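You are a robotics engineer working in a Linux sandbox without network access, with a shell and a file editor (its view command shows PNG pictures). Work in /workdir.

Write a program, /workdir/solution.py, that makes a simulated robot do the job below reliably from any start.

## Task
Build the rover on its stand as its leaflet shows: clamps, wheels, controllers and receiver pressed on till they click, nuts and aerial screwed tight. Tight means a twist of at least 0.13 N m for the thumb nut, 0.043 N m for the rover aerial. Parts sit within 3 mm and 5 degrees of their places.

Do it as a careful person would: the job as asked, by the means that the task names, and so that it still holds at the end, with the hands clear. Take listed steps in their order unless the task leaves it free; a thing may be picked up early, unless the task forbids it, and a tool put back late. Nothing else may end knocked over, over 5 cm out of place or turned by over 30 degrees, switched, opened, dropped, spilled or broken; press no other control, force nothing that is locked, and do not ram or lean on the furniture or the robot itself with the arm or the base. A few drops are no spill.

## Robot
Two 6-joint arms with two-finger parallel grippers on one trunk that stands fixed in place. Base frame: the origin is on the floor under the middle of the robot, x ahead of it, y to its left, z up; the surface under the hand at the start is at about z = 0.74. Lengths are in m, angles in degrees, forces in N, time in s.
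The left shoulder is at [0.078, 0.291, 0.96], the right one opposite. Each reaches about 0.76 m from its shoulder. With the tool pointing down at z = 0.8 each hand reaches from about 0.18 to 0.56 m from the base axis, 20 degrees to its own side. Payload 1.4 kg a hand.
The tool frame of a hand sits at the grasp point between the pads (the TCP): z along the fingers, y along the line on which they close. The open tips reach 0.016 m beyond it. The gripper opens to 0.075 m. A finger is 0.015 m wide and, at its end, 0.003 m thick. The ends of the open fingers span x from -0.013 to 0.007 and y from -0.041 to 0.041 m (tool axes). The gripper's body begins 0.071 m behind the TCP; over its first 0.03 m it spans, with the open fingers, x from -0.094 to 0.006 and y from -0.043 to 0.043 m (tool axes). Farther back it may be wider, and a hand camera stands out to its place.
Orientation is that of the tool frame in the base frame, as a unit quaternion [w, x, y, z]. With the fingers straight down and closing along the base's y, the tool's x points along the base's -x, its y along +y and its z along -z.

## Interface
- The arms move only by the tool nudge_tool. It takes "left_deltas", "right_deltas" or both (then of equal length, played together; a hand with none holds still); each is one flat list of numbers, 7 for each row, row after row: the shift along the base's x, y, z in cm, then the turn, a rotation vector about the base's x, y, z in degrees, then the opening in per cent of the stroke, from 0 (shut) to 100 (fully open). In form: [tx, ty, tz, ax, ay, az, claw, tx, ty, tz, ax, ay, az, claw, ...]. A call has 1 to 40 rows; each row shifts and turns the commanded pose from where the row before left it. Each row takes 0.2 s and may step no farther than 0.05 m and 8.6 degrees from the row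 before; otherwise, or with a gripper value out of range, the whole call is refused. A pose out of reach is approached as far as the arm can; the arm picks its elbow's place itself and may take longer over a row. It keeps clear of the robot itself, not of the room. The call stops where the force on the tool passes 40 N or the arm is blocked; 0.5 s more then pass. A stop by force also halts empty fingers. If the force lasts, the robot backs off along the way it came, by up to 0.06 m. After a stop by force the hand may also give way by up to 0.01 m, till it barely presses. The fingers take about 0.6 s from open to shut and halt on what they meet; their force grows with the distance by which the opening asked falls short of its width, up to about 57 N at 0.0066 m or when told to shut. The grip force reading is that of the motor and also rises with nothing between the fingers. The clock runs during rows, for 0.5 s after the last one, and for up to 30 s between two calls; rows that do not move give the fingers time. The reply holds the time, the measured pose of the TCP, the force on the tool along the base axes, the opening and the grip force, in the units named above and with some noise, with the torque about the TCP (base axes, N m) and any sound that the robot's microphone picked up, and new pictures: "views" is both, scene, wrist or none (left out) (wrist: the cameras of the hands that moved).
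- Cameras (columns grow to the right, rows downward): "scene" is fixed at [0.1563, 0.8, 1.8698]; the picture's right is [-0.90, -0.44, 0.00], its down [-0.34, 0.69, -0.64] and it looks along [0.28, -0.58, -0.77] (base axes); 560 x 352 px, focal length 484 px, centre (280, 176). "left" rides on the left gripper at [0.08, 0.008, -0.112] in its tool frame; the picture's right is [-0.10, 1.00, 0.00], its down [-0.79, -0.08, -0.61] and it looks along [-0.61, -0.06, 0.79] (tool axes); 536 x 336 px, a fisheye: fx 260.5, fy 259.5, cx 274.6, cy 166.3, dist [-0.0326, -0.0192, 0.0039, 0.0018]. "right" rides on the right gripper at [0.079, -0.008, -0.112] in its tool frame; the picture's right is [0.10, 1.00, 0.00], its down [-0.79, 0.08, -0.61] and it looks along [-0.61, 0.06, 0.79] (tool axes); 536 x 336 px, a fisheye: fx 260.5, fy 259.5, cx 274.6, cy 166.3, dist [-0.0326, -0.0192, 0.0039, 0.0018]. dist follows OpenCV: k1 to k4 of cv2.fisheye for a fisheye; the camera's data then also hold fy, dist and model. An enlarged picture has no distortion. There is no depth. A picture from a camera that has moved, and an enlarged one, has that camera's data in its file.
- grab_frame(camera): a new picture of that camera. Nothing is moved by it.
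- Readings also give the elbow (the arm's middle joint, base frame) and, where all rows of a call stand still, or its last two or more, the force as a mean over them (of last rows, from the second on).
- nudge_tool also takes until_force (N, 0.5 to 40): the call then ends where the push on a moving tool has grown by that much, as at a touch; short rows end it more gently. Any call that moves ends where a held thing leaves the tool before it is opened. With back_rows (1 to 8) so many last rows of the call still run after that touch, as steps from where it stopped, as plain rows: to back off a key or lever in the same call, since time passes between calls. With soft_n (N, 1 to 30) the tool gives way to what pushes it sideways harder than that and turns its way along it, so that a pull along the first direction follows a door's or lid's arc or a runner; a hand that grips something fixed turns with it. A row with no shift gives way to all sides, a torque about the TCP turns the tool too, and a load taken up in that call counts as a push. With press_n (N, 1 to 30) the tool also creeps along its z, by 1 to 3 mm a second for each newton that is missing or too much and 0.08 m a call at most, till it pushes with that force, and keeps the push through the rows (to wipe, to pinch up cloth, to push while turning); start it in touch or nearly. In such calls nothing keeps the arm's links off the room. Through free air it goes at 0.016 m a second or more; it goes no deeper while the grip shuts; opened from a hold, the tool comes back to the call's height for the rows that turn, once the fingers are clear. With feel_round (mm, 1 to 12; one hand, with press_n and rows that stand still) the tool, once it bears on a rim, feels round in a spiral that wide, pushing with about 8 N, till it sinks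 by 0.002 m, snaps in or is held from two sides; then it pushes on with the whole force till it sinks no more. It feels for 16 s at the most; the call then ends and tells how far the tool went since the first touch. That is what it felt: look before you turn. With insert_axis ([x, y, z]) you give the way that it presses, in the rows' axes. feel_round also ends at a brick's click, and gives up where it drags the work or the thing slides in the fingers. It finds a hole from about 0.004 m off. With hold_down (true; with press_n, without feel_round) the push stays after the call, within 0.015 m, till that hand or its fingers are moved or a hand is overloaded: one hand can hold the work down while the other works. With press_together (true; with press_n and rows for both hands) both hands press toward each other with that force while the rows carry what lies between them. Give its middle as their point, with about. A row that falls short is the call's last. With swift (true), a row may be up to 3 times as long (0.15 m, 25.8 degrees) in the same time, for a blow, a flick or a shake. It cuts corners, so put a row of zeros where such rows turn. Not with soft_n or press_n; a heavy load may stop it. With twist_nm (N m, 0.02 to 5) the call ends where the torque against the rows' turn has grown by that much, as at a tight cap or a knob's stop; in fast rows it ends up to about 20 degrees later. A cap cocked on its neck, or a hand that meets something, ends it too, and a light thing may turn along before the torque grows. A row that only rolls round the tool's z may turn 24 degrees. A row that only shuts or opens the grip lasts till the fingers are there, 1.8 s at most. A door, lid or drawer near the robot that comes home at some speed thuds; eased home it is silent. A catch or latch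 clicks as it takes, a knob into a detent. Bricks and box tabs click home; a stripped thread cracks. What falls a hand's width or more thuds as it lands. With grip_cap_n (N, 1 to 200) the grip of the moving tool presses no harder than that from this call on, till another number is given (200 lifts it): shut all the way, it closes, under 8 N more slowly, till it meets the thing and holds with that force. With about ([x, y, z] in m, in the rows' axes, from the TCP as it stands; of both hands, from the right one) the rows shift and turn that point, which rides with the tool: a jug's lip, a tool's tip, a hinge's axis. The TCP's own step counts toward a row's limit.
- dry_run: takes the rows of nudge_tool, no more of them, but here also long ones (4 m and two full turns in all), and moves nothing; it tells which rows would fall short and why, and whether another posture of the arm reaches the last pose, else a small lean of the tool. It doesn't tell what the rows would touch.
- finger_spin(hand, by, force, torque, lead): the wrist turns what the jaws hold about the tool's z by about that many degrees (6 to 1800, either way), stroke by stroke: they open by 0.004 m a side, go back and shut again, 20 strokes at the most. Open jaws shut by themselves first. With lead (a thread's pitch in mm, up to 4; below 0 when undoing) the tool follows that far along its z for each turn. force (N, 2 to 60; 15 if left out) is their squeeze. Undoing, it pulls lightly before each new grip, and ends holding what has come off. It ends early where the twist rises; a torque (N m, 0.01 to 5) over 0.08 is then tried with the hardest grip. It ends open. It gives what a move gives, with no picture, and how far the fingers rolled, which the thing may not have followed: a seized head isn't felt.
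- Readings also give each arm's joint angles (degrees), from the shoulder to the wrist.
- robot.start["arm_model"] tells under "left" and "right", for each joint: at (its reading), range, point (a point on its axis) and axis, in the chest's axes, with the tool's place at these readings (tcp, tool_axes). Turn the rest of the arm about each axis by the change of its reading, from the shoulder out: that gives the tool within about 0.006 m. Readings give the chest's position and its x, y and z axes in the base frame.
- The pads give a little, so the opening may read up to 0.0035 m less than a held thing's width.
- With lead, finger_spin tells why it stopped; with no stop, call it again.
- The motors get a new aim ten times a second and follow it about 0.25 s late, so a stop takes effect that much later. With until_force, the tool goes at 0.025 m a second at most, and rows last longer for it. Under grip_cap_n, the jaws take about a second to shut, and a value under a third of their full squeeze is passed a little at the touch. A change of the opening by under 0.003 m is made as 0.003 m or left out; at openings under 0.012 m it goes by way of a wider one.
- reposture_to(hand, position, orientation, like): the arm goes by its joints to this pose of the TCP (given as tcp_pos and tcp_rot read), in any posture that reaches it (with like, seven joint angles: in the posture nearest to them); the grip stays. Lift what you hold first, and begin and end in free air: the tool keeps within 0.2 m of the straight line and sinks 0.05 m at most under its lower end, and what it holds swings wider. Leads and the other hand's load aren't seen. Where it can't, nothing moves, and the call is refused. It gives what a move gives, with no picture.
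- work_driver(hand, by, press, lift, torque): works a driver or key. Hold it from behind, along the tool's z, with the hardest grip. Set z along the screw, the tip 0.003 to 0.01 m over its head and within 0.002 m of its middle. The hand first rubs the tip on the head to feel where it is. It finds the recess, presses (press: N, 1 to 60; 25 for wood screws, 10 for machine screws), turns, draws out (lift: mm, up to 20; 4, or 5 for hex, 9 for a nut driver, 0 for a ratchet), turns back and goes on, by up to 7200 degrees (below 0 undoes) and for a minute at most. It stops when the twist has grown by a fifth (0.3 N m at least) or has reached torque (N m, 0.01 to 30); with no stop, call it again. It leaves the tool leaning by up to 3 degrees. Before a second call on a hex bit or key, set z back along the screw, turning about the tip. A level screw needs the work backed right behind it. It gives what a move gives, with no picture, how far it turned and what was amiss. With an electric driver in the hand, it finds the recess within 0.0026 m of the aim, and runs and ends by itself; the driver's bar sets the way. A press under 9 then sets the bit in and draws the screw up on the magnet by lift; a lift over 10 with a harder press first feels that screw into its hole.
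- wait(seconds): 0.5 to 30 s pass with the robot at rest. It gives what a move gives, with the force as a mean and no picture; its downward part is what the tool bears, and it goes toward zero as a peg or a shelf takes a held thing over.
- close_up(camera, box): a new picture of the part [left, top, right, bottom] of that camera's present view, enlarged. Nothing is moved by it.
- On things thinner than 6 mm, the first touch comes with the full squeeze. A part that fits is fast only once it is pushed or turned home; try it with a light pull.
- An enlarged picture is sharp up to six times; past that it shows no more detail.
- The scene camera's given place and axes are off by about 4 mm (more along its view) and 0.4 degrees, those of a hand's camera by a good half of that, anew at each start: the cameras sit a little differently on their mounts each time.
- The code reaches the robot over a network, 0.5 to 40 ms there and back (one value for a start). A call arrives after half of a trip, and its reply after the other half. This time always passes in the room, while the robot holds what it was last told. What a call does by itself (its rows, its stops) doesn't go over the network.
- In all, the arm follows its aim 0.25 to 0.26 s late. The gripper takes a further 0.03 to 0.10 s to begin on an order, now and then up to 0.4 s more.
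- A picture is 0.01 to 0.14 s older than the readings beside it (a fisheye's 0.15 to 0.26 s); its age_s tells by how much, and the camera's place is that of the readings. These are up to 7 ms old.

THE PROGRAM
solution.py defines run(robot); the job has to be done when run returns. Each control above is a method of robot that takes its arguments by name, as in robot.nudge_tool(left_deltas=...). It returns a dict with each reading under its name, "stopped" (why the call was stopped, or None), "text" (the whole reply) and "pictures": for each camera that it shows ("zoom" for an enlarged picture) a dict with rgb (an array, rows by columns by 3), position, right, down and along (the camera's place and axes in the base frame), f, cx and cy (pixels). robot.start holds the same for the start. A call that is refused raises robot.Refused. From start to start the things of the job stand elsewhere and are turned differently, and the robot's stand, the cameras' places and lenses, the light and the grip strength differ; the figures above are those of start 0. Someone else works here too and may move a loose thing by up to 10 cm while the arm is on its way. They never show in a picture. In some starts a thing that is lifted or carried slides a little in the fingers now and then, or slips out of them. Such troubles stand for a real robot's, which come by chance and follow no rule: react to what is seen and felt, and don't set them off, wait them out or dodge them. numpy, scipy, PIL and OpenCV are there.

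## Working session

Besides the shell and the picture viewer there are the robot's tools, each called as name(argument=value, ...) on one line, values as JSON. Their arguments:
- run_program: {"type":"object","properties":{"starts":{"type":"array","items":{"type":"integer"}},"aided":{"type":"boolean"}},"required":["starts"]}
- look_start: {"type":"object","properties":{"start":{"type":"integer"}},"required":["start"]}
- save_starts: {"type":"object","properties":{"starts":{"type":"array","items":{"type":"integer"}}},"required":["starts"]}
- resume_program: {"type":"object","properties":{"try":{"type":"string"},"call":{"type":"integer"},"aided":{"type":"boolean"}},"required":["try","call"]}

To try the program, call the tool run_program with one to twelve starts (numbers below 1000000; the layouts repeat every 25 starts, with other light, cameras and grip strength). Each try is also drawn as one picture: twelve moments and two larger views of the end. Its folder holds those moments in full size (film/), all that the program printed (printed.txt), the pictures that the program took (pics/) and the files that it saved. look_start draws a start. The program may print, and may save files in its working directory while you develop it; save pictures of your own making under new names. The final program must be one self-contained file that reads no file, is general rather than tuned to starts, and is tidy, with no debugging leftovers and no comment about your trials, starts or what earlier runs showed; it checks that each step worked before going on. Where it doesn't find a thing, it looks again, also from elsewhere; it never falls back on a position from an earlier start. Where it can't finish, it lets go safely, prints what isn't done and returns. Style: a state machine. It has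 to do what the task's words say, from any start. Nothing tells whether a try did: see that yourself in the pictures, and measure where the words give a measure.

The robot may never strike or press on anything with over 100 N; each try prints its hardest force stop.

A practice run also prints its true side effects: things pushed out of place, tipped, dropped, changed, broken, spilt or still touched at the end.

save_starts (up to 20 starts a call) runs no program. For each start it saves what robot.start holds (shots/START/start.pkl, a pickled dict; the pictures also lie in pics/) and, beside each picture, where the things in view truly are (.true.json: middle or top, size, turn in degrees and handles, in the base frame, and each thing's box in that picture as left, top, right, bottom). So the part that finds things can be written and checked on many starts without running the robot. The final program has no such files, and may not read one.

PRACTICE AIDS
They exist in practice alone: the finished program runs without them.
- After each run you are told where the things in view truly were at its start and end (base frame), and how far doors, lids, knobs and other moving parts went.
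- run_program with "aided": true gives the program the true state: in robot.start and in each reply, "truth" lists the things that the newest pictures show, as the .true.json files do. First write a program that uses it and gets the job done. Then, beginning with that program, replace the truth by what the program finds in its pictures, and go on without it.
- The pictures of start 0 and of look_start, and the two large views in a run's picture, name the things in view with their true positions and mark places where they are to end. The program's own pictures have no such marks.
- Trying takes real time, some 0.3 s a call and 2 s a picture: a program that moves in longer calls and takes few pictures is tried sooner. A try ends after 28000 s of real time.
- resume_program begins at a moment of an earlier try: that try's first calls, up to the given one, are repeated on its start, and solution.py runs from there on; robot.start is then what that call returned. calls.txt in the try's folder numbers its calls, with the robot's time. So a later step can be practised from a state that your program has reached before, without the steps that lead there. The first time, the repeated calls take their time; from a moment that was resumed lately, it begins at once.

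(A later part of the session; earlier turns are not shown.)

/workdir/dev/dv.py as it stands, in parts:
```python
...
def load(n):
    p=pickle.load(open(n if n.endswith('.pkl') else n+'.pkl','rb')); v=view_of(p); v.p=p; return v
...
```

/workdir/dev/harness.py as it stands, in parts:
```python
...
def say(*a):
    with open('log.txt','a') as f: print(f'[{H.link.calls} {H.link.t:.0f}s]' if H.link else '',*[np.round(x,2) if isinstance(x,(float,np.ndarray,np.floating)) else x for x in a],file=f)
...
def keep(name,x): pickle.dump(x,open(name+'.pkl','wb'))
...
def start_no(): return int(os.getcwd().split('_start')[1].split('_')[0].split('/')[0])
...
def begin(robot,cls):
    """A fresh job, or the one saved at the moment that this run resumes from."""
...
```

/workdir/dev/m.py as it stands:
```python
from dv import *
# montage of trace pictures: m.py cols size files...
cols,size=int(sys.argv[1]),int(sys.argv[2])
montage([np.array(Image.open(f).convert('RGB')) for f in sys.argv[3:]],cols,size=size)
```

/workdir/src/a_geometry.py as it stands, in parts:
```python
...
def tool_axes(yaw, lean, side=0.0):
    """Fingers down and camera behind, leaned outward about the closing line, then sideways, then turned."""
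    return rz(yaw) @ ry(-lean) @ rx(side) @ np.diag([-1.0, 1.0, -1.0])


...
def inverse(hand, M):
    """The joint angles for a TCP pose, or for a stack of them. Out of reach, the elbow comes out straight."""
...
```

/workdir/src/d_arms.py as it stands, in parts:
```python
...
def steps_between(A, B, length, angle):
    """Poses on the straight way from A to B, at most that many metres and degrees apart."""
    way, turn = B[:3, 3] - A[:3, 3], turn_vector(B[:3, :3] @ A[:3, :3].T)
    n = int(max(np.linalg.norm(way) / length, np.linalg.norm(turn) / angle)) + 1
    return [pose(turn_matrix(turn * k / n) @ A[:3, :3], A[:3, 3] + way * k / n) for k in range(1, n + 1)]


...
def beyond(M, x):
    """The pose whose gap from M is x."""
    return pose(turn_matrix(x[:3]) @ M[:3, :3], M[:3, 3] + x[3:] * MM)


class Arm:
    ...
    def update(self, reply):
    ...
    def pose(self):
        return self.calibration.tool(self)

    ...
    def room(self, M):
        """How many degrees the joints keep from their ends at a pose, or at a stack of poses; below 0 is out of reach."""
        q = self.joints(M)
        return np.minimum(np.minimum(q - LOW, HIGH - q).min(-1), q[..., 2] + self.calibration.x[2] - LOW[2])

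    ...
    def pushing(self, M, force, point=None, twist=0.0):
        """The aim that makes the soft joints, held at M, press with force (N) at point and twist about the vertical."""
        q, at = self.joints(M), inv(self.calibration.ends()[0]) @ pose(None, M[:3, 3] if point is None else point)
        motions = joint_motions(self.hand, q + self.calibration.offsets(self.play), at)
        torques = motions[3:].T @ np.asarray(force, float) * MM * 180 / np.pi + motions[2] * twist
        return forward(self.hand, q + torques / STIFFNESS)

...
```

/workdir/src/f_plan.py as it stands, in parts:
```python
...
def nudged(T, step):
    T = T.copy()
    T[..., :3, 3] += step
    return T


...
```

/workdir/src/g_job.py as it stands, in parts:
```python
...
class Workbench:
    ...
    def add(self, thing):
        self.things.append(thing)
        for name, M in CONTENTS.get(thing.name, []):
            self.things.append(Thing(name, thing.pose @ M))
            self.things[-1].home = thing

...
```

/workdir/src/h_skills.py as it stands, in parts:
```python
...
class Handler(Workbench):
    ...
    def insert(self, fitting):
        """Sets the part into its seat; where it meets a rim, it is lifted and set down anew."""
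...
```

```bash
cd /workdir/runs; for n in 5; do echo == $n; grep -v "see \|TRUTH\|^left\|^right\|^chest\|^  File\|^    ~\|^    w\.\|^    raise\|^Trace\|^$\|back T" 015_start$n/log.txt | sed -n '3,200p' | sed -e 's/  */ /g' | cut -c1-260; done
```

```text
== 5
[49 103s] ROUTE deck right 52.1 False 2.26 [ 439.48 -646.28 739.95] 0.03
[51 109s] inspect True
[57 121s] grip 51.0 for 52.1 [ 0.11 0.15 0.29 0.95 0.33 -0.01]
[68 137s] ROUTE deck right 52.1 False 0.38 [ 361.22 -463.88 740.26] 0.05
[70 145s] inspect True
[80 157s] grip 51.0 for 52.1 [ 0.18 0.3 0.19 -0.08 0.35 0.32]
[87 168s] method plain
[91 173s] hover 13.44 [-0.45 0.11]
[92 174s] advance 5.66 [0.28 0.96]
[93 175s] advance 0.01 [ 0.01 -0.19]
[94 175s] INSERTED plain 0.03 [-0.58 -0.52] [-0.11 0.04 -0.12 0.53 -0.58 0.03]
[100 182s] RESULT deck [-1.21 -0.01 -0.07 -0.64 -0.94 0.73] 0.71
[100 182s] ROUTE nut right 19.6 False 0.03 [ 462.2 -325.98 739.29] 0.02
[102 187s] inspect True
[108 195s] grip 18.6 for 19.6 [ 0.03 0.34 -0.07 -2.18 0.49 -3.71]
[115 204s] method plain
[116 206s] hover 9.8 [ 0.13 -0.36]
[117 207s] advance 4.51 [0.44 1.02]
[119 209s] advance 2.87 [1.09 0.59]
[121 212s] advance 2.92 [0.5 0.58]
[122 212s] INSERTED plain 3.32 [0.78 1.35] [ 0.77 -0.68 -0.22 1.51 0.37 3.32]
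[129 221s] RESULT nut [ 1.01 -1.62 -0.09 1.81 -0.1 2.29] 0.68
[129 221s] ARC right 15 3.99 [128, 109, 90, 70, 51, 33, 16, 1, -14, -27, -41, -53, -66, -78, -90]
[137 240s] STROKE 0 cap 8 w 19.2 8.1 at [-0.06 0.04 -0.06 0.03 1.19 4.27] end [ 0.6 -0.13 0.31 -0.04 3.48 3. ] T [-0.01 0.04 0.02] [0.06 0.04 0.1 ] [-0.07 0.09 0.1 ] F [-1.4 -0.3 1.3] [10.3 2.8 1.6] None
[140 248s] RESULT nut [ 2.62 -1.1 -0.75 -0.8 2.15 2.2 ] 0.71
[146 260s] STROKE 1 cap 8 w 18.9 10.7 at [-0.05 0.03 0.13 -0.33 0.16 -2.63] end [ 0.44 0.36 0.44 -0.36 2.25 -3.29] T [ 0.01 -0.03 0.01] [0.08 0.15 0.13] [-0.02 -0.03 0.07] F [12.4 3.3 -0.4] [4. 2.5 0.2] None
[149 268s] RESULT nut [ 3.81 0.83 -0.74 -1.47 3.83 -0.31] 0.7
[154 280s] STROKE 2 cap 8 w 19.2 7.3 at [ 0.2 -0. 0.4 -0.03 -0.19 1.21] end [ 0.59 -0.13 0.47 -0.06 3.25 -0.1 ] T [ 0.06 -0.04 -0.01] [0.03 0.01 0.05] [-0.04 -0.1 0.07] F [-3.1 -1.6 1.4] [6.4 1.4 1. ] None
[157 287s] RESULT nut [ 3.44 1.28 -0.93 -0.4 2.74 -0.51] 0.72
[162 299s] STROKE 3 cap 11 w 19.2 12.0 at [ 0.05 -0.04 0.49 -0.62 -0.03 -0.11] end [ 0.68 -0.04 0.47 -0.76 2.64 -0.92] T [-0.02 0.03 -0.01] [ 0. -0.05 0.06] [-0.03 0. 0.08] F [-12.4 -3.4 -1.1] [2.2 0.9 0.6] None
[165 307s] RESULT nut [ 3.78 -0.34 -1.02 -0.74 2.08 -0.06] 0.86
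[171 319s] STROKE 4 cap 15 w 18.9 13.5 at [-0.15 -0.31 -0.22 1.31 -0.72 1. ] end [ 0.68 0.13 0.7 -0.47 3.54 -0.19] T [0.02 0.02 0. ] [0.08 0.08 0.06] [-0.03 -0.09 0.05] F [3.2 0.7 0.2] [5.4 1.6 1. ] None
[174 326s] RESULT nut [ 2.32 0.08 -0.54 -0.53 1.27 0.39] 0.78
[180 340s] STROKE 5 cap 20 w 18.9 17.7 at [-0.4 0.12 -0.17 -0.23 0.22 0.35] end [ 0.68 -0.19 0.72 -0.38 2.85 0.01] T [ 0.07 -0.01 0. ] [0.17 0.06 0.09] [-0.11 0.19 0.12] F [11.3 3.8 1.9] [10.6 2.4 0.8] None
[183 347s] RESULT nut [ 1.74 0.62 0.49 -1.44 0.95 -0.27] 0.79
[189 359s] STROKE 6 cap 27 w 18.6 22.5 at [-0.12 -0.07 0.28 -0.22 0.69 -0.54] end [ 0.44 -0.12 0.47 -0.77 3.07 -0.74] T [ 0.01 0.01 -0.03] [0.06 0.02 0.06] [0.03 0.14 0.03] F [-6.8 -2.3 0.2] [ 1.2 -0.4 1. ] None
[192 367s] RESULT nut [ 2.6 -0.71 -0.37 -1.37 1.57 -1.35] 0.89
[197 378s] STROKE 7 cap 36 w 18.6 33.6 at [-0.12 -0.07 0.31 -0.56 -0.56 0.56] end [ 0.84 -0.04 0.63 -1.17 3.62 -0.38] T [-0.03 -0.04 -0.04] [0.12 0.08 0.06] [0.02 0.07 0.06] F [2.9 1.5 0. ] [-2.9 -0.1 0.3] None
[200 386s] RESULT nut [ 1.56 -0.87 -1.27 1.23 0.33 0.21] 0.73
[206 398s] STROKE 8 cap 48 w 18.1 46.0 at [-0.31 0.05 0.25 -0.06 0.91 0.56] end [ 0.35 0.14 0.78 -0.99 2.85 0.32] T [ 0.02 -0.07 -0.01] [ 0.11 -0.02 0.05] [-0.11 -0.04 0.06] F [-12.5 -4.8 1.7] [2.3 0.3 0.6] None
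[209 406s] RESULT nut [ 0.61 -0.02 -1.16 1.51 0.55 0.93] 0.76
[215 418s] STROKE 9 cap 57 w 18.1 57.9 at [ 0.07 0.23 0.25 -0.54 0.7 0.91] end [ 0.76 0.04 0.63 -0.7 3.66 0.65] T [ 0.05 -0.08 0.02] [ 0.16 -0.03 0.11] [-0.04 0.18 0.11] F [-11.5 -2.9 -0.4] [2.8 1.2 1.2] None
[218 425s] RESULT nut [ 1.05 -1.29 -1.14 1.18 0.69 -0.6 ] 0.85
[222 436s] STROKE 10 cap 57 w 18.6 57.5 at [-0.12 -0.07 0.37 -0. 0.33 -0.01] end [ 0.31 -0.41 2.75 -0.61 3.33 -0.11] T [-0.03 -0.07 -0.01] [0.11 0.05 0.37] [-0.09 0.11 0.38] F [-2.3 0.1 0.7] [11.5 2. -0.5] None
[225 443s] RESULT nut [ 0.89 -0.48 -1.89 0.21 -0.14 -0.1 ] 0.76
[226 445s] ROUTE aerial right 12.2 False 0.83 [486.1 248.12 742.74] 0.05
[228 449s] inspect True
[228 449s] TROUBLE Traceback (most recent call last):
 ^^^^^
AttributeError: 'NoneType' object has no attribute 'arm'
[228 449s] ROUTE nut right 19.6 False 0.18 [588.82 -41.07 739.93] 0.03
[230 456s] inspect True
[237 465s] grip 18.6 for 19.6 [ 0.01 0.2 0.18 -0.51 0.29 0.05]
[244 472s] method plain
[249 478s] hover 8.05 [-0.77 -3.03]
[251 480s] advance 4.3 [-0.08 1.6 ]
[253 482s] advance 1.86 [0.62 2.76]
[255 485s] advance 2.03 [0.91 3.02]
[256 485s] INSERTED plain 1.03 [1.22 3.31] [ 0.32 -0.71 0.51 3.53 0.23 1.02]
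[263 493s] RESULT nut [ 1.09 0.41 1.54 -0.89 -0.24 6.55] 0.77
[263 493s] ARC right 9 38.83 [74, 59, 44, 29, 13, -2, -16, -31, -46]
[269 506s] STROKE 0 cap 8 w 18.9 7.1 at [ 0.03 -0.27 0.47 -0.4 1.46 -1.03] end [-0.14 0.27 0.21 0.61 -1.78 -1.7 ] T [-0.08 0.07 0.01] [-0.01 0.1 0.05] [0.05 0. 0.09] F [4.9 0.7 0. ] [-10.4 -5.6 0.6] None
[272 512s] RESULT nut [ 0.33 0.03 1.48 -0.51 0.07 3.96] 0.83
[277 521s] STROKE 1 cap 8 w 18.9 6.4 at [-0.21 0.24 0.16 -0.06 -0.57 -0.88] end [-0.31 0.02 0.73 0.29 -1.72 -1.05] T [-0.03 0.04 -0.02] [0. 0.06 0.07] [0. 0. 0.07] F [4.8 0.5 0.3] [7.2 2.6 0.6] None
[280 526s] RESULT nut [ 0.43 -0.09 1.43 -0.33 -0.52 4.15] 0.81
[284 534s] STROKE 2 cap 8 w 18.9 7.1 at [ 0.2 -0.32 0.6 -0.44 1.62 0.09] end [-0.17 -0.03 0.66 0.9 -2.02 -0.73] T [0. 0.01 0.02] [0.07 0.01 0.14] [ 0.02 -0.01 0.07] F [4. 0.4 0. ] [-6.8 -4.4 0.8] None
[287 540s] RESULT nut [ 0.86 0. 1.4 -0.69 -1.27 4.58] 0.85
[291 548s] STROKE 3 cap 8 w 18.9 6.0 at [ 0.16 -0.3 0.35 -0.1 0.73 0.86] end [ 0.04 -0.28 0.51 1.18 -2.33 0.77] T [-0.03 0.07 -0.02] [0. 0.12 0.12] [ 0.06 -0.01 0.05] F [ 8.7 1.6 -0.4] [7.9 2.7 0.7] None
[294 553s] RESULT nut [ 0.85 -0.13 1.54 -0.54 -0.93 4.21] 0.83
[299 562s] STROKE 4 cap 8 w 18.9 5.6 at [ 0.04 0.26 0.28 -0.08 -0.99 3.24] end [-0.51 -0.31 0.54 0.26 -1.76 2.29] T [-0.08 0.02 -0.01] [ 0.01 -0.09 0.12] [0.04 0.02 0.1 ] F [ 0. -0.6 0.8] [ 0.5 -0.5 -0.2] None
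[302 567s] RESULT nut [ 0.07 -0.12 1.41 -0.73 -1.87 3.82] 0.82
[307 576s] STROKE 5 cap 8 w 18.9 6.2 at [-0.05 0.09 0.04 0.08 0.03 -1.51] end [-0.25 0.09 0.34 0.39 -1.58 -1.77] T [ 0.05 -0.02 0.02] [0.01 0.08 0.09] [ 0.07 -0.04 0.09] F [ 3.9 -0.6 -0.7] [-3.2 -3.3 -0.2] None
[310 581s] RESULT nut [ 0.91 -0.01 1.45 -0.6 -1.2 3.76] 0.83
[316 591s] STROKE 6 cap 8 w 18.9 5.6 at [-0.36 -0.05 0.27 -0.4 -1.76 -2.25] end [ 0.2 0.17 0.6 -0.88 -0.51 -2.06] T [ 0.01 0. -0.01] [0. 0.11 0.11] [0.05 0.04 0.11] F [ 8.6 1.9 -0.9] [9.3 2.4 0.5] None
[319 597s] RESULT nut [ 0.91 -0.08 1.41 -0.56 -0.99 3.39] 0.83
[325 606s] STROKE 7 cap 8 w 18.9 7.2 at [-0.1 -0.13 0.05 -0.96 -1.64 -0.57] end [-0.34 -0.08 0.74 -0.81 -1.09 -0.99] T [ 0.04 -0.03 0.04] [0.01 0.03 0.09] [ 0.07 -0.01 0.06] F [ 0.6 -0.4 0.5] [3.8 1.3 0.4] None
[328 612s] RESULT nut [ 0.93 -0.14 1.6 -0.59 -1.06 3.18] 0.82
[334 622s] STROKE 8 cap 8 w 18.9 6.9 at [-0.03 0.19 0.1 -1.28 -0.97 -3.5 ] end [-0.03 0.02 0.69 -1. -0.83 -4.07] T [ 0.02 0. -0.03] [ 0.01 -0.01 0.08] [0.07 0.02 0.07] F [ 2.6 0.1 -0.2] [-4.1 -4. -1.2] None
[337 627s] RESULT nut [ 0.89 -0.05 1.61 -0.65 -1.25 2.94] 0.76
[343 637s] STROKE 9 cap 8 w 18.9 6.3 at [-0.11 -0.19 0.19 -1.19 -0.9 -0.41] end [ 0.1 -0.03 0.63 -0.3 -3.05 -1.12] T [ 0.08 -0.07 0.07] [0. 0.08 0.11] [ 0.03 -0.03 0.1 ] F [7.3 1. 0.3] [-11. -6.2 0. ] None
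[346 643s] RESULT nut [ 0.92 -0.16 1.54 -0.55 -0.96 2.58] 0.81
[352 653s] STROKE 10 cap 8 w 18.9 6.2 at [-0.01 -0.15 0.26 -0.8 -1.76 -1.36] end [-0.1 -0.06 0.81 -0.91 -1.01 -2.07] T [0.04 0.08 0. ] [-0.06 0.14 0.09] [0.12 0.01 0.07] F [9. 1.3 0. ] [-7.6 -5.1 -0.1] None
[355 659s] RESULT nut [ 1.07 -0.1 1.56 -0.48 -0.76 2.25] 0.78
[361 670s] STROKE 11 cap 8 w 0.0 0.1 at [ 0.03 -0.93 0.17 1.87 -0.38 10.6 ] end [-0.52 -1.3 0.15 2.7 -2.67 6.85] T [ 0.01 -0.01 0.01] [ 0.01 -0.04 0.1 ] [ 0. -0.07 0. ] F [-5. -1.8 2.7] [-10.9 -4.9 1.4] None
[364 675s] RESULT nut [ 0.44 -0.11 1.39 -0.47 -0.96 1.9 ] 0.8
[370 685s] STROKE 12 cap 8 w 18.9 5.7 at [ 0.05 -0.29 0.45 -0.58 -1.1 -0.25] end [-0.32 0.15 0.57 -0.5 -1.09 -1.32] T [0.03 0.01 0.01] [0.01 0.1 0.12] [ 0.12 -0.04 0.08] F [ 7.7 0.9 -0.7] [-11. -5.9 0.2] None
[373 690s] RESULT nut [ 0.98 -0.21 1.39 -0.43 -0.59 1.91] 0.82
[379 700s] STROKE 13 cap 8 w 18.9 5.8 at [ 0.39 -0.26 0.24 -0.48 -0.7 -1.49] end [ 0.17 -0.06 0.77 -0.2 -1.85 -2.08] T [0.05 0.01 0.04] [-0.02 0. 0.02] [ 0.04 -0.04 0.06] F [-0.9 -0.2 -0.5] [-6.9 -3.6 0.2] None
[382 706s] RESULT nut [ 1.05 -0.18 1.25 -0.49 -0.88 1.75] 0.81
[388 716s] STROKE 14 cap 8 w 18.9 7.1 at [-0.03 -0.3 0.37 -1.09 -1.41 -1.91] end [ 0.34 -0.13 0.61 -0.91 -1.85 -2.31] T [0. 0. 0.02] [ 0.06 -0.05 0.13] [ 0.04 -0.06 0.01] F [ 0.5 -0.3 0. ] [-11.6 -4.7 0.1] None
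[391 721s] RESULT nut [ 0.98 -0.15 1.3 -0.65 -1.29 1.62] 0.84
[397 732s] STROKE 15 cap 8 w 18.9 6.9 at [-0.23 -0.24 0.57 -0.98 -1.24 -1.9 ] end [ 0.28 0.05 0.93 -0.68 -1.54 -2.67] T [-0.01 0.02 0.02] [0.03 0.07 0.08] [ 0.08 -0.03 0.06] F [ 6.8 0.9 -0.6] [-9.6 -6.1 -0.5] None
[400 739s] RESULT nut [ 1.08 -0.15 1.18 -0.53 -0.95 1.28] 0.84
[406 749s] STROKE 16 cap 8 w 18.9 5.6 at [-0.24 -0.33 0.36 -0.01 -1.42 2.79] end [ 0.08 -0.54 0.82 -0.33 -2.44 1.4 ] T [0.03 0. 0.01] [0.01 0.03 0.11] [0.08 0.02 0.12] F [3.7 1.5 1.2] [-9.3 -5.5 -0.2] None
[409 755s] RESULT nut [ 1.09 -0.27 1.04 -0.5 -1. 1.01] 0.82
[415 765s] STROKE 17 cap 8 w 18.9 7.3 at [-0.52 -0.4 0.41 -1.88 -4.16 -0.33] end [ 0.38 0.21 1.24 -2.28 -1.16 -0.47] T [ 0.05 -0.03 0.04] [-0.01 0.08 0.12] [0.08 0.04 0.09] F [3.9 0.7 0.8] [3.8 3. 0.5] None
[418 770s] RESULT nut [ 1.1 -0.25 1.02 -0.55 -1.08 0.78] 0.77
[424 780s] STROKE 18 cap 8 w 19.2 9.3 at [-0.17 -0. 0.39 -0.58 -1.86 -0.78] end [ 0.18 0.08 0.9 -0.87 -2.15 -1.34] T [0.09 0. 0.05] [-0.05 0.08 0.08] [ 0.05 -0.01 0.1 ] F [ 4.9 1. -0.6] [-9.6 -4.8 -0.9] None
[427 786s] RESULT nut [ 1.11 -0.26 0.48 -0.64 -1.52 0.7 ] 0.85
[433 796s] STROKE 19 cap 11 w 18.9 11.2 at [-0.06 -0.23 0.54 -0.73 -3.45 -0.8 ] end [ 0.51 0.26 1.26 -2.57 -1.17 -0.96] T [0.03 0. 0.04] [-0.01 0.05 0.14] [0.08 0.04 0.12] F [3.6 0.5 0.3] [-8.1 -3.9 -0.7] None
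[436 801s] RESULT nut [ 1.04 -0.26 0.69 -0.88 -2. 0.89] 0.81
[442 811s] STROKE 20 cap 15 w 18.9 10.5 at [-0.32 -0.4 0.33 -0.85 -2.74 -0.83] end [ 0.34 0.3 1.05 -1.26 -1.66 -1.36] T [-0.04 0.03 0.02] [-0.03 -0.05 0.12] [0.04 0.02 0.12] F [ 1.4 -1.2 -0.1] [-8.9 -5.2 0.2] None
[445 817s] RESULT nut [ 1.1 -0.13 0.61 -0.74 -1.57 0.74] 0.8
[451 827s] STROKE 21 cap 20 w 18.9 17.5 at [ 0.14 -0.17 0.27 -0.97 -2.8 -3.94] end [ 0.64 0.45 1.14 -3.56 0.25 -3.33] T [0.02 0.08 0.04] [0.05 0.08 0.09] [0.14 0.05 0.13] F [ 4.2 0.5 -0.5] [-11.2 -5.1 -2.1] None
[454 832s] RESULT nut [ 0.53 -0.33 0.02 -0.31 -0.87 0.11] 0.85
[460 842s] STROKE 22 cap 27 w 18.6 28.5 at [-0.16 0.09 0.59 -1.22 -2.66 -0.15] end [ 0.51 0.18 1.55 -3.19 -0.47 -0.34] T [ 0.05 -0.04 -0.01] [0.03 0.03 0.13] [ 0.14 -0.06 0.2 ] F [ 3. 0.1 -0.3] [-11.1 -5.5 -0.2] None
[463 847s] RESULT nut [ 1.24 -0.23 -0.28 -0.57 -1.17 0.59] 0.84
[469 857s] STROKE 23 cap 36 w 18.6 32.7 at [-0.08 0.11 0.29 -2.27 -4.19 -0.85] end [ 0.26 0.14 1.45 -2.77 -1.47 -1.13] T [-0.01 0.05 0.06] [-0.02 0.09 0.15] [ 0.06 -0.03 0.19] F [ 2.5 0.8 -0.1] [-11.7 -5.7 0.5] None
[472 862s] RESULT nut [ 1.08 -0.19 0.05 -0.89 -2.04 0.88] 0.84
[478 872s] STROKE 24 cap 48 w 18.1 43.4 at [ 0.38 -0.04 0.51 -1.03 -3.01 -1.12] end [ 0.41 0.94 1.93 -5.14 0.95 -0.77] T [0. 0.1 0.04] [0.03 0.09 0.37] [ 0.03 -0.01 0.15] F [-0.3 -0.7 2.9] [-11.4 -5.3 -0.1] None
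[481 877s] RESULT nut [ 1.02 -0.16 -0.82 -0.87 -2.09 0.91] 0.84
[487 887s] ! nudge_tool sound: None stopped: stopped in row 8 (right hand): the held thing left the tool; the commanded pose is now the measured one
[487 887s] STROKE 25 cap 57 w 0.0 43.1 at [ 0.17 -0.65 0.42 -1.87 -3.81 -0.73] end [ 0.47 -1.26 3.47 -1.03 0.69 7.43] T [ 0.07 -0.07 -0.04] [ 0.09 -0.1 0.25] [-0.01 0.01 0.03] F [ 0.1 -0.6 0.2] [-1.1 0.3 0.3] stopped in row 8 (right hand): the held thing left 
[490 892s] RESULT nut [ 0.51 -0.35 -1.16 -0.73 -0.3 -0.18] 0.79
[493 898s] ! nudge_tool sound: None stopped: stopped in row 8 (right hand): the held thing left the tool; the commanded pose is now the measured one
[494 900s] STROKE 26 cap 57 w 0.0 44.8 at [ 0.24 -0.28 0.02 0.08 0.52 0.65] end [ 0.1 -1.72 -0.18 5.79 -1.39 7.42] T [-0.06 -0.04 0. ] [-0.02 -0.11 0.1 ] [ 0. -0.03 0.03] F [ 1.6 -1.1 1.3] [-10.7 -5. 0.8] None
[497 905s] RESULT nut [ 1.27 0.06 -1.22 0.24 -0.43 0.3 ] 0.78
```

```bash
cd /workdir/runs/015_start8/tr; python ../../../dev/m.py 3 520 0155_controller.jpg 0178_receiver.jpg 0200_receiver.jpg 0212_receiver.jpg 0222_receiver.jpg 0234_receiver.jpg; cd ..; sed -n 212,222p calls.txt | cut -c1-400; grep "TRUTH.*nut" ../015_start5/log.txt | grep "0\.8" | awk '{print $1,$8,$9,$10,$12}' | tr '\n' ' ' | cut -c1-3000
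```

```text
212 352.6 s close_up
213 355.6 s nudge_tool
214 356.5 s nudge_tool
215 357.4 s nudge_tool
216 358.4 s nudge_tool
217 359.3 s nudge_tool
218 361.0 s nudge_tool
219 362.4 s nudge_tool
220 364.3 s nudge_tool
221 366.0 s nudge_tool
222 366.1 s close_up
[129 [0.506, -0.176, 0.82], 24.0, [140 [0.507, -0.175, 0.82], 175.0, [149 [0.506, -0.175, 0.819], -34.0, [157 [0.506, -0.175, 0.819], 120.0, [165 [0.506, -0.174, 0.818], -86.0, [174 [0.506, -0.174, 0.818], 75.0, [183 [0.506, -0.174, 0.817], -133.0, [192 [0.506, -0.174, 0.817], 18.0, [200 [0.506, -0.175, 0.816], 170.0, [209 [0.506, -0.175, 0.816], -41.0, [218 [0.506, -0.174, 0.816], 109.0, [225 [0.506, -0.175, 0.815], 1.0, [263 [0.594, -0.175, 0.82], 28.0, [263 [0.507, -0.175, 0.815], 1.0, [272 [0.593, -0.176, 0.82], -90.0, [272 [0.506, -0.174, 0.815], 0.0, [280 [0.594, -0.176, 0.82], 152.0, [280 [0.507, -0.174, 0.815], 0.0, [287 [0.593, -0.176, 0.819], 32.0, [287 [0.506, -0.174, 0.815], 0.0, [294 [0.594, -0.176, 0.819], -88.0, [294 [0.507, -0.174, 0.815], 0.0, [302 [0.594, -0.176, 0.819], 153.0, [302 [0.507, -0.174, 0.815], 0.0, [310 [0.593, -0.176, 0.819], 32.0, [310 [0.506, -0.174, 0.815], 0.0, [319 [0.593, -0.176, 0.818], -87.0, [319 [0.506, -0.174, 0.815], 0.0, [328 [0.594, -0.176, 0.818], 153.0, [328 [0.507, -0.174, 0.815], 0.0, [337 [0.593, -0.176, 0.818], 32.0, [337 [0.506, -0.174, 0.815], 0.0, [346 [0.593, -0.176, 0.818], -87.0, [346 [0.506, -0.174, 0.815], 0.0, [355 [0.593, -0.176, 0.817], 153.0, [355 [0.506, -0.174, 0.815], 0.0, [364 [0.594, -0.176, 0.817], 153.0, [364 [0.507, -0.174, 0.815], 0.0, [373 [0.593, -0.176, 0.817], 33.0, [373 [0.506, -0.174, 0.815], 0.0, [382 [0.593, -0.176, 0.817], -87.0, [382 [0.506, -0.174, 0.815], 0.0, [391 [0.593, -0.176, 0.816], 153.0, [391 [0.506, -0.174, 0.815], 0.0, [400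 [0.593, -0.176, 0.816], 33.0, [400 [0.506, -0.174, 0.815], 0.0, [409 [0.594, -0.176, 0.816], -86.0, [409 [0.507, -0.174, 0.815], 0.0, [418 [0.594, -0.176, 0.816], 154.0, [418 [0.507, -0.174, 0.815], 0.0, [427 [0.593, -0.176, 0.815], 46.0, [427 [0.506, -0.174, 0.815], 0.0, [436 [0.594, -0.176, 0.815], 41.0, [436 [0.507, -0.174, 0.815], 0.0, [445 [0.594, -0.176, 0.815], 40.0, [445 [0.507, -0.174, 0.815], 0.0, [454 [0.593, -0.176, 0.815], 22.0, [454 [0.506, -0.174, 0.815], 0.0, [463 [0.593, -0.176, 0.815], 21.0, [463 [0.506, -0.174, 0.815], 0.0, [472 [0.593, -0.176, 0.815], 20.0, [472 [0.506, -0.174, 0.815], 0.0, [481 [0.594, -0.176, 0.815], 12.0, [481 [0.507, -0.174, 0.815], 0.0, [490 [0.594, -0.176, 0.815], 2.0, [490 [0.507, -0.174, 0.815], 0.0, [497 [0.594, -0.176, 0.815], 1.0, [497 [0.507, -0.175, 0.815], 1.0, 
```

View /tmp/a.png

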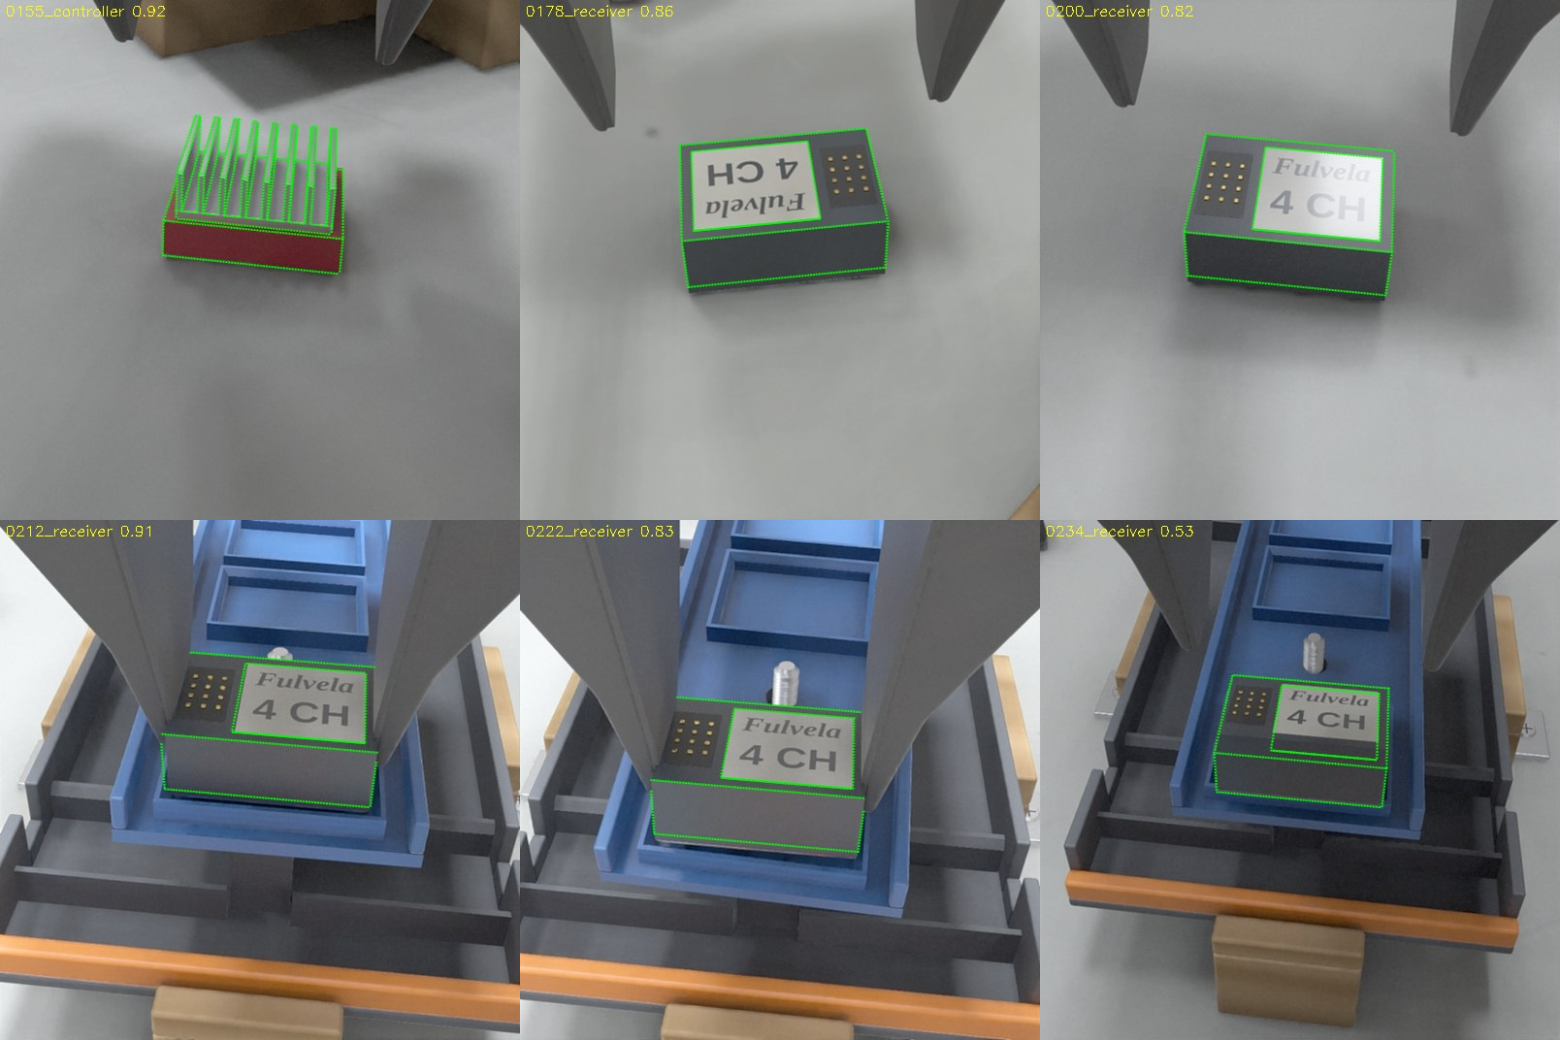

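```bash
cd /workdir/dev; python - <<'EOF'
import json,glob
S={}
for f in glob.glob('/workdir/shots/*/pics/*.true.json')+glob.glob('/workdir/runs/015*/pics/*.true.json'):
    for t in json.load(open(f))['things']: S.setdefault(t['name'],set()).add((tuple(t.get('size',())),tuple(t.get('foot_top_z',()))))
for k,v in S.items(): print(k,sorted(v)[:4])
EOF
ls ../runs/015_start9/ck ../runs/015_start9/pics | head -30; cat > t2.py <<'EOF'
from plan import *
from h_skills import *
for f,hand,sgn in (('0141','left',1),('0188','right',-1)):
    w=pickle.load(open(glob.glob(f'/workdir/runs/015_start9/ck/{f}*')[0],'rb')); a=[a for a in w.arms if a.hand==hand][0]
    for F in (9,14,19,24,29):
        aim=a.pushing(a.pose,np.array([0,-sgn*F,0]),a.load.pose[:3,3]); g=gap(a.read,aim)
        print(hand,F,g,np.linalg.norm(g[:3]).round(1),np.linalg.norm(g[3:]).round(1),inverse(hand,aim)-a.q, a.q)
w=pickle.load(open(glob.glob(f'/workdir/runs/015_start8/ck/0212*')[0],'rb')); a=w.arms[1]
for F in (24,29,34):
    aim=a.pushing(a.pose,np.array([0,0,-F]),a.load.pose[:3,3]); g=gap(a.read,aim); print(F,g,inverse('right',aim)-a.q,a.q)
EOF
python t2.py; grep -n "blocked" -B2 -A3 ../runs/015_start9/printed.txt | head
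```

```text
gear motor [((0.02, 0.02, 0.057), (0.74, 0.76))]
rover battery [((0.035, 0.07, 0.019), (0.74, 0.759))]
rover deck [((0.052, 0.176, 0.015), (0.74, 0.755))]
rover wheel [((0.055, 0.055, 0.02), (0.745, 0.8))]
motor clamp [((0.076, 0.016, 0.021), (0.74, 0.756)), ((0.076, 0.016, 0.021), (0.745, 0.761))]
thumb nut [((0.02, 0.02, 0.013), (0.74, 0.753))]
motor controller [((0.031, 0.022, 0.017), (0.74, 0.757))]
../runs/015_start9/ck:
0052_calibrated.pkl
0068_lined.pkl
0084_motor.pkl
0084_motor_done.pkl
0100_lined.pkl
0116_motor.pkl
0116_motor_done.pkl
0141_lined.pkl
0160_wheel.pkl
0172_wheel_done.pkl
0188_lined.pkl
0209_wheel.pkl
0222_wheel_done.pkl

../runs/015_start9/pics:
000_left.json
000_left.png
000_right.json
000_right.png
000_scene.json
000_scene.png
004_zoom.json
004_zoom.png
005_zoom.json
005_zoom.png
006_zoom.json
006_zoom.png
007_zoom.json
007_zoom.png
left 9 [-13.35  -3.08  -5.16  -4.34 -70.41  28.13] 14.6 75.9 [ 2.94 -0.65 -1.28 -8.7  -7.74  2.21] [ 40.8  64.   46.6  43.8 108.   35.9]
left 14 [ -20.62   -4.48   -8.6   -11.2  -107.93   48.57] 22.8 118.9 [  4.57  -1.09  -1.97 -13.55 -12.09   3.4 ] [ 40.8  64.   46.6  43.8 108.   35.9]
left 19 [ -27.75   -5.68  -12.44  -21.5  -143.53   71.98] 30.9 162.0 [  6.21  -1.53  -2.66 -18.39 -16.44   4.6 ] [ 40.8  64.   46.6  43.8 108.   35.9]
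left 24 [ -34.7    -6.67  -16.67  -35.31 -176.59   97.92] 39.1 205.0 [  7.85  -1.97  -3.35 -23.23 -20.79   5.8 ] [ 40.8  64.   46.6  43.8 108.   35.9]
left 29 [ -41.45   -7.49  -21.27  -52.56 -206.58  125.87] 47.2 247.6 [  9.49  -2.41  -4.04 -28.07 -25.14   7.  ] [ 40.8  64.   46.6  43.8 108.   35.9]
right 9 [10.3  -0.82  2.87 -0.16 56.38  6.86] 10.7 56.8 [ 3.04 -0.   -0.61 -2.38 -9.77  1.87] [10.7 54.9 62.1 54.1 91.7 13.4]
right 14 [16.02 -0.88  4.69 -2.83 87.23 13.14] 16.7 88.3 [  4.75  -0.12  -0.82  -3.77 -15.16   2.95] [10.7 54.9 62.1 54.1 91.7 13.4]
right 19 [ 21.7   -0.65   6.66  -7.42 117.37  21.08] 22.7 119.5 [  6.45  -0.24  -1.03  -5.17 -20.55   4.04] [10.7 54.9 62.1 54.1 91.7 13.4]
right 24 [ 27.34  -0.12   8.78 -13.92 146.53  30.58] 28.7 150.3 [  8.15  -0.35  -1.24  -6.56 -25.95   5.12] [10.7 54.9 62.1 54.1 91.7 13.4]
right 29 [ 32.93   0.7   11.04 -22.31 174.43  41.52] 34.7 180.7 [  9.85  -0.47  -1.46  -7.95 -31.34   6.21] [10.7 54.9 62.1 54.1 91.7 13.4]
24 [ -5.65  16.24   0.1  -65.06 -23.34 -83.33] [ 0.03  8.16  4.84  4.22 -0.73  0.14] [21.9 47.9 69.2 44.2 98.6 22.5]
29 [ -6.83  19.63   0.09 -80.32 -28.9  -97.72] [ 0.04  9.85  5.83  5.12 -0.9   0.15] [21.9 47.9 69.2 44.2 98.6 22.5]
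34 [  -8.     23.01    0.07  -96.03  -34.64 -111.02] [ 0.04 11.54  6.81  6.02 -1.07  0.17] [21.9 47.9 69.2 44.2 98.6 22.5]
```

```bash
cd /workdir; cp solution.py dev/s_015.py; cat > solution.py <<'EOF'
import sys; sys.path.insert(0,'/workdir/dev')
from harness import *
from h_skills import *
def run(robot):
    w=begin(robot,Handler); rng=np.random.default_rng(start_no()); log=[]
    def both(paths,tag,still=0):
        n=max(len(p) for p in paths); d={}
        for a,p in zip(w.arms,paths):
            rows=[]
            for M in list(p)+[p[-1]]*(n-len(p)+still):
                x=gap(a.aim,M); rows+=[*(x[3:]/10),*x[:3],60.]; a.aim=M
            d[a.hand+'_deltas']=[float(v) for v in rows]
        r=w.robot.nudge_tool(**d)
        for a,p in zip(w.arms,paths):
            a.update(r); log.append(dict(hand=a.hand,tag=tag,path=np.array(p),read=a.read,q=a.q,force=a.force,torque=a.torque,stopped=r['stopped'],t=r['t']))
            if r['stopped']: a.aim=a.read
    for k,(x,y,lean,yaw,roll) in enumerate([(0.42,0.25,5,0,0),(0.52,0.22,25,-20,0),(0.62,0.2,40,-10,0),(0.68,0.25,50,0,0),(0.5,0.3,15,0,80),(0.56,0.2,40,30,0),(0.6,0.25,75,-20,90)]):
        goal=[pose(tool_axes(s*yaw,lean)@rz(s*roll),(x,s*y,0.9)) for s in (1,-1)]
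        if min(a.room(g) for a,g in zip(w.arms,goal))<3: say('skip',k); continue
        both([steps_between(a.aim,g,0.045,8) for a,g in zip(w.arms,goal)],'go',1)
        for i in range(22):
            paths=[]
            for a,g in zip(w.arms,goal):
                if i<6:
                    top=nudged(g,np.r_[rng.normal(size=2)*0.5,4]*MM); paths.append([nudged(a.aim,UP*0.004),nudged(top,UP*0.003),top,nudged(top,-UP*0.004),nudged(top,-UP*0.008)])
                elif i<16:
                    e=beyond(g,np.r_[rng.normal(size=3)*0.7,rng.normal(size=3)*7]); paths.append(steps_between(a.aim,e,1,99)+[]) if 0 else paths.append([beyond(a.aim,gap(a.aim,e)*f) for f in (1/3,2/3,1)])
                else:
                    paths.append([beyond(a.aim,np.r_[np.zeros(3),rng.normal(size=3)*1.5])])
            both(paths,'peck' if i<6 else 'move' if i<16 else 'tiny')
            if i in (5,10): both([[a.aim] for a in w.arms],'rest',1)
        keep('ident',log)
EOF
```

```text
(no output)
```

run_program(starts=[3,4,9])

```text
start 3: the program ran to its end; ended at 204 s after 175 calls; force stops 0; side effects: none; picture: runs/016_start3/film.png
truly, at the start (base frame, m): gear motor middle [0.349, 0.1, 0.75], turned 85.0 degrees; gear motor middle [0.387, -0.129, 0.75], turned 82.0 degrees; gear motor middle [0.531, 0.198, 0.75], turned 92.0 degrees; gear motor middle [0.47, -0.152, 0.75], turned 60.0 degrees; rover battery middle [0.444, -0.048, 0.749], turned -179.0 degrees; rover deck middle [0.492, -0.45, 0.747], turned -154.0 degrees; rover wheel middle [0.617, 0.195, 0.772], turned 136.0 degrees; rover wheel middle [0.483, -0.232, 0.772], turned 104.0 degrees; rover wheel middle [0.597, 0.243, 0.772], turned 136.0 degrees; rover wheel middle [0.48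, -0.284, 0.772], turned 104.0 degrees; motor clamp middle [0.442, 0.224, 0.748], turned -145.0 degrees; thumb nut middle [0.412, 0.044, 0.746], turned 41.0 degrees; motor clamp middle [0.579, -0.237, 0.753], turned 98.0 degrees; thumb nut middle [0.671, -0.315, 0.746], turned 86.0 degrees; motor controller middle [0.644, -0.144, 0.748], turned 145.0 degrees; motor controller middle [0.48, 0.115, 0.748], turned -38.0 degrees
truly, at the end (base frame, m): gear motor middle [0.349, 0.1, 0.75], turned 85.0 degrees; gear motor middle [0.387, -0.129, 0.75], turned 82.0 degrees; gear motor middle [0.531, 0.198, 0.75], turned 92.0 degrees; gear motor middle [0.47, -0.152, 0.75], turned 60.0 degrees; rover battery middle [0.444, -0.048, 0.749], turned -179.0 degrees; rover deck middle [0.492, -0.45, 0.747], turned -154.0 degrees; rover wheel middle [0.617, 0.195, 0.772], turned 136.0 degrees; rover wheel middle [0.483, -0.232, 0.772], turned 104.0 degrees; rover wheel middle [0.597, 0.243, 0.772], turned 136.0 degrees; rover wheel middle [0.48, -0.284, 0.772], turned 104.0 degrees; motor clamp middle [0.442, 0.224, 0.748], turned -145.0 degrees; thumb nut middle [0.412, 0.044, 0.746], turned 41.0 degrees; motor clamp middle [0.579, -0.237, 0.753], turned 98.0 degrees; thumb nut middle [0.671, -0.315, 0.746], turned 86.0 degrees; motor controller middle [0.644, -0.144, 0.748], turned 145.0 degrees; motor controller middle [0.48, 0.115, 0.748], turned -38.0 degrees

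start 4: the program ran to its end; ended at 206 s after 175 calls; force stops 0; side effects: none; picture: runs/016_start4/film.png
truly, at the start (base frame, m): gear motor middle [0.424, 0.116, 0.75], turned 88.0 degrees; gear motor middle [0.574, -0.158, 0.75], turned 83.0 degrees; gear motor middle [0.517, 0.161, 0.75], turned 107.0 degrees; gear motor middle [0.507, -0.172, 0.75], turned 63.0 degrees; rover battery middle [0.622, 0.163, 0.749], turned 60.0 degrees; rover deck middle [0.585, -0.388, 0.747], turned -97.0 degrees; rover wheel middle [0.507, 0.292, 0.772], turned 116.0 degrees; rover wheel middle [0.495, -0.257, 0.772], turned 105.0 degrees; rover wheel middle [0.504, 0.344, 0.772], turned 116.0 degrees; rover wheel middle [0.494, -0.309, 0.772], turned 105.0 degrees; motor clamp middle [0.72, 0.424, 0.748], turned -152.0 degrees; thumb nut middle [0.359, 0.347, 0.746], turned -83.0 degrees; motor clamp middle [0.319, -0.202, 0.748], turned 87.0 degrees; thumb nut middle [0.561, -0.507, 0.746], turned -117.0 degrees; motor controller middle [0.371, -0.354, 0.748], turned 104.0 degrees; motor controller middle [0.659, -0.18, 0.748], turned 118.0 degrees
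truly, at the end (base frame, m): gear motor middle [0.424, 0.116, 0.75], turned 88.0 degrees; gear motor middle [0.574, -0.158, 0.75], turned 83.0 degrees; gear motor middle [0.517, 0.161, 0.75], turned 107.0 degrees; gear motor middle [0.507, -0.172, 0.75], turned 63.0 degrees; rover battery middle [0.622, 0.163, 0.749], turned 60.0 degrees; rover deck middle [0.585, -0.388, 0.747], turned -97.0 degrees; rover wheel middle [0.507, 0.292, 0.772], turned 116.0 degrees; rover wheel middle [0.495, -0.257, 0.772], turned 105.0 degrees; rover wheel middle [0.504, 0.344, 0.772], turned 116.0 degrees; rover wheel middle [0.494, -0.309, 0.772], turned 105.0 degrees; motor clamp middle [0.72, 0.424, 0.748], turned -152.0 degrees; thumb nut middle [0.359, 0.347, 0.746], turned -83.0 degrees; motor clamp middle [0.319, -0.202, 0.748], turned 87.0 degrees; thumb nut middle [0.561, -0.507, 0.746], turned -117.0 degrees; motor controller middle [0.371, -0.354, 0.748], turned 104.0 degrees; motor controller middle [0.659, -0.18, 0.748], turned 118.0 degrees

start 9: the program ran to its end; ended at 203 s after 175 calls; force stops 0; side effects: none; picture: runs/016_start9/film.png
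truly, at the start (base frame, m): gear motor middle [0.512, 0.066, 0.75], turned 104.0 degrees; gear motor middle [0.641, -0.304, 0.75], turned 53.0 degrees; gear motor middle [0.611, 0.0, 0.75], turned 63.0 degrees; gear motor middle [0.548, -0.253, 0.75], turned 113.0 degrees; rover battery middle [0.742, -0.037, 0.749], turned -6.0 degrees; rover deck middle [0.49, -0.519, 0.747], turned -88.0 degrees; rover wheel middle [0.519, 0.139, 0.772], turned 111.0 degrees; rover wheel middle [0.531, -0.374, 0.772], turned 104.0 degrees; rover wheel middle [0.521, 0.191, 0.772], turned 111.0 degrees; rover wheel middle [0.529, -0.426, 0.772], turned 104.0 degrees; motor clamp middle [0.432, 0.205, 0.748], turned -91.0 degrees; thumb nut middle [0.493, 0.271, 0.746], turned -95.0 degrees; motor clamp middle [0.441, -0.309, 0.748], turned 61.0 degrees; thumb nut middle [0.572, -0.604, 0.746], turned -49.0 degrees; motor controller middle [0.734, 0.074, 0.748], turned -112.0 degrees; motor controller middle [0.463, -0.114, 0.748], turned 112.0 degrees
truly, at the end (base frame, m): gear motor middle [0.512, 0.066, 0.75], turned 104.0 degrees; gear motor middle [0.641, -0.304, 0.75], turned 53.0 degrees; gear motor middle [0.611, 0.0, 0.75], turned 63.0 degrees; gear motor middle [0.548, -0.253, 0.75], turned 113.0 degrees; rover battery middle [0.742, -0.037, 0.749], turned -6.0 degrees; rover deck middle [0.49, -0.519, 0.747], turned -88.0 degrees; rover wheel middle [0.519, 0.139, 0.772], turned 111.0 degrees; rover wheel middle [0.531, -0.374, 0.772], turned 104.0 degrees; rover wheel middle [0.521, 0.191, 0.772], turned 111.0 degrees; rover wheel middle [0.529, -0.426, 0.772], turned 104.0 degrees; motor clamp middle [0.432, 0.205, 0.748], turned -91.0 degrees; thumb nut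 middle [0.493, 0.271, 0.746], turned -95.0 degrees; motor clamp middle [0.441, -0.309, 0.748], turned 61.0 degrees; thumb nut middle [0.572, -0.604, 0.746], turned -49.0 degrees; motor controller middle [0.734, 0.074, 0.748], turned -112.0 degrees; motor controller middle [0.463, -0.114, 0.748], turned 112.0 degrees
```

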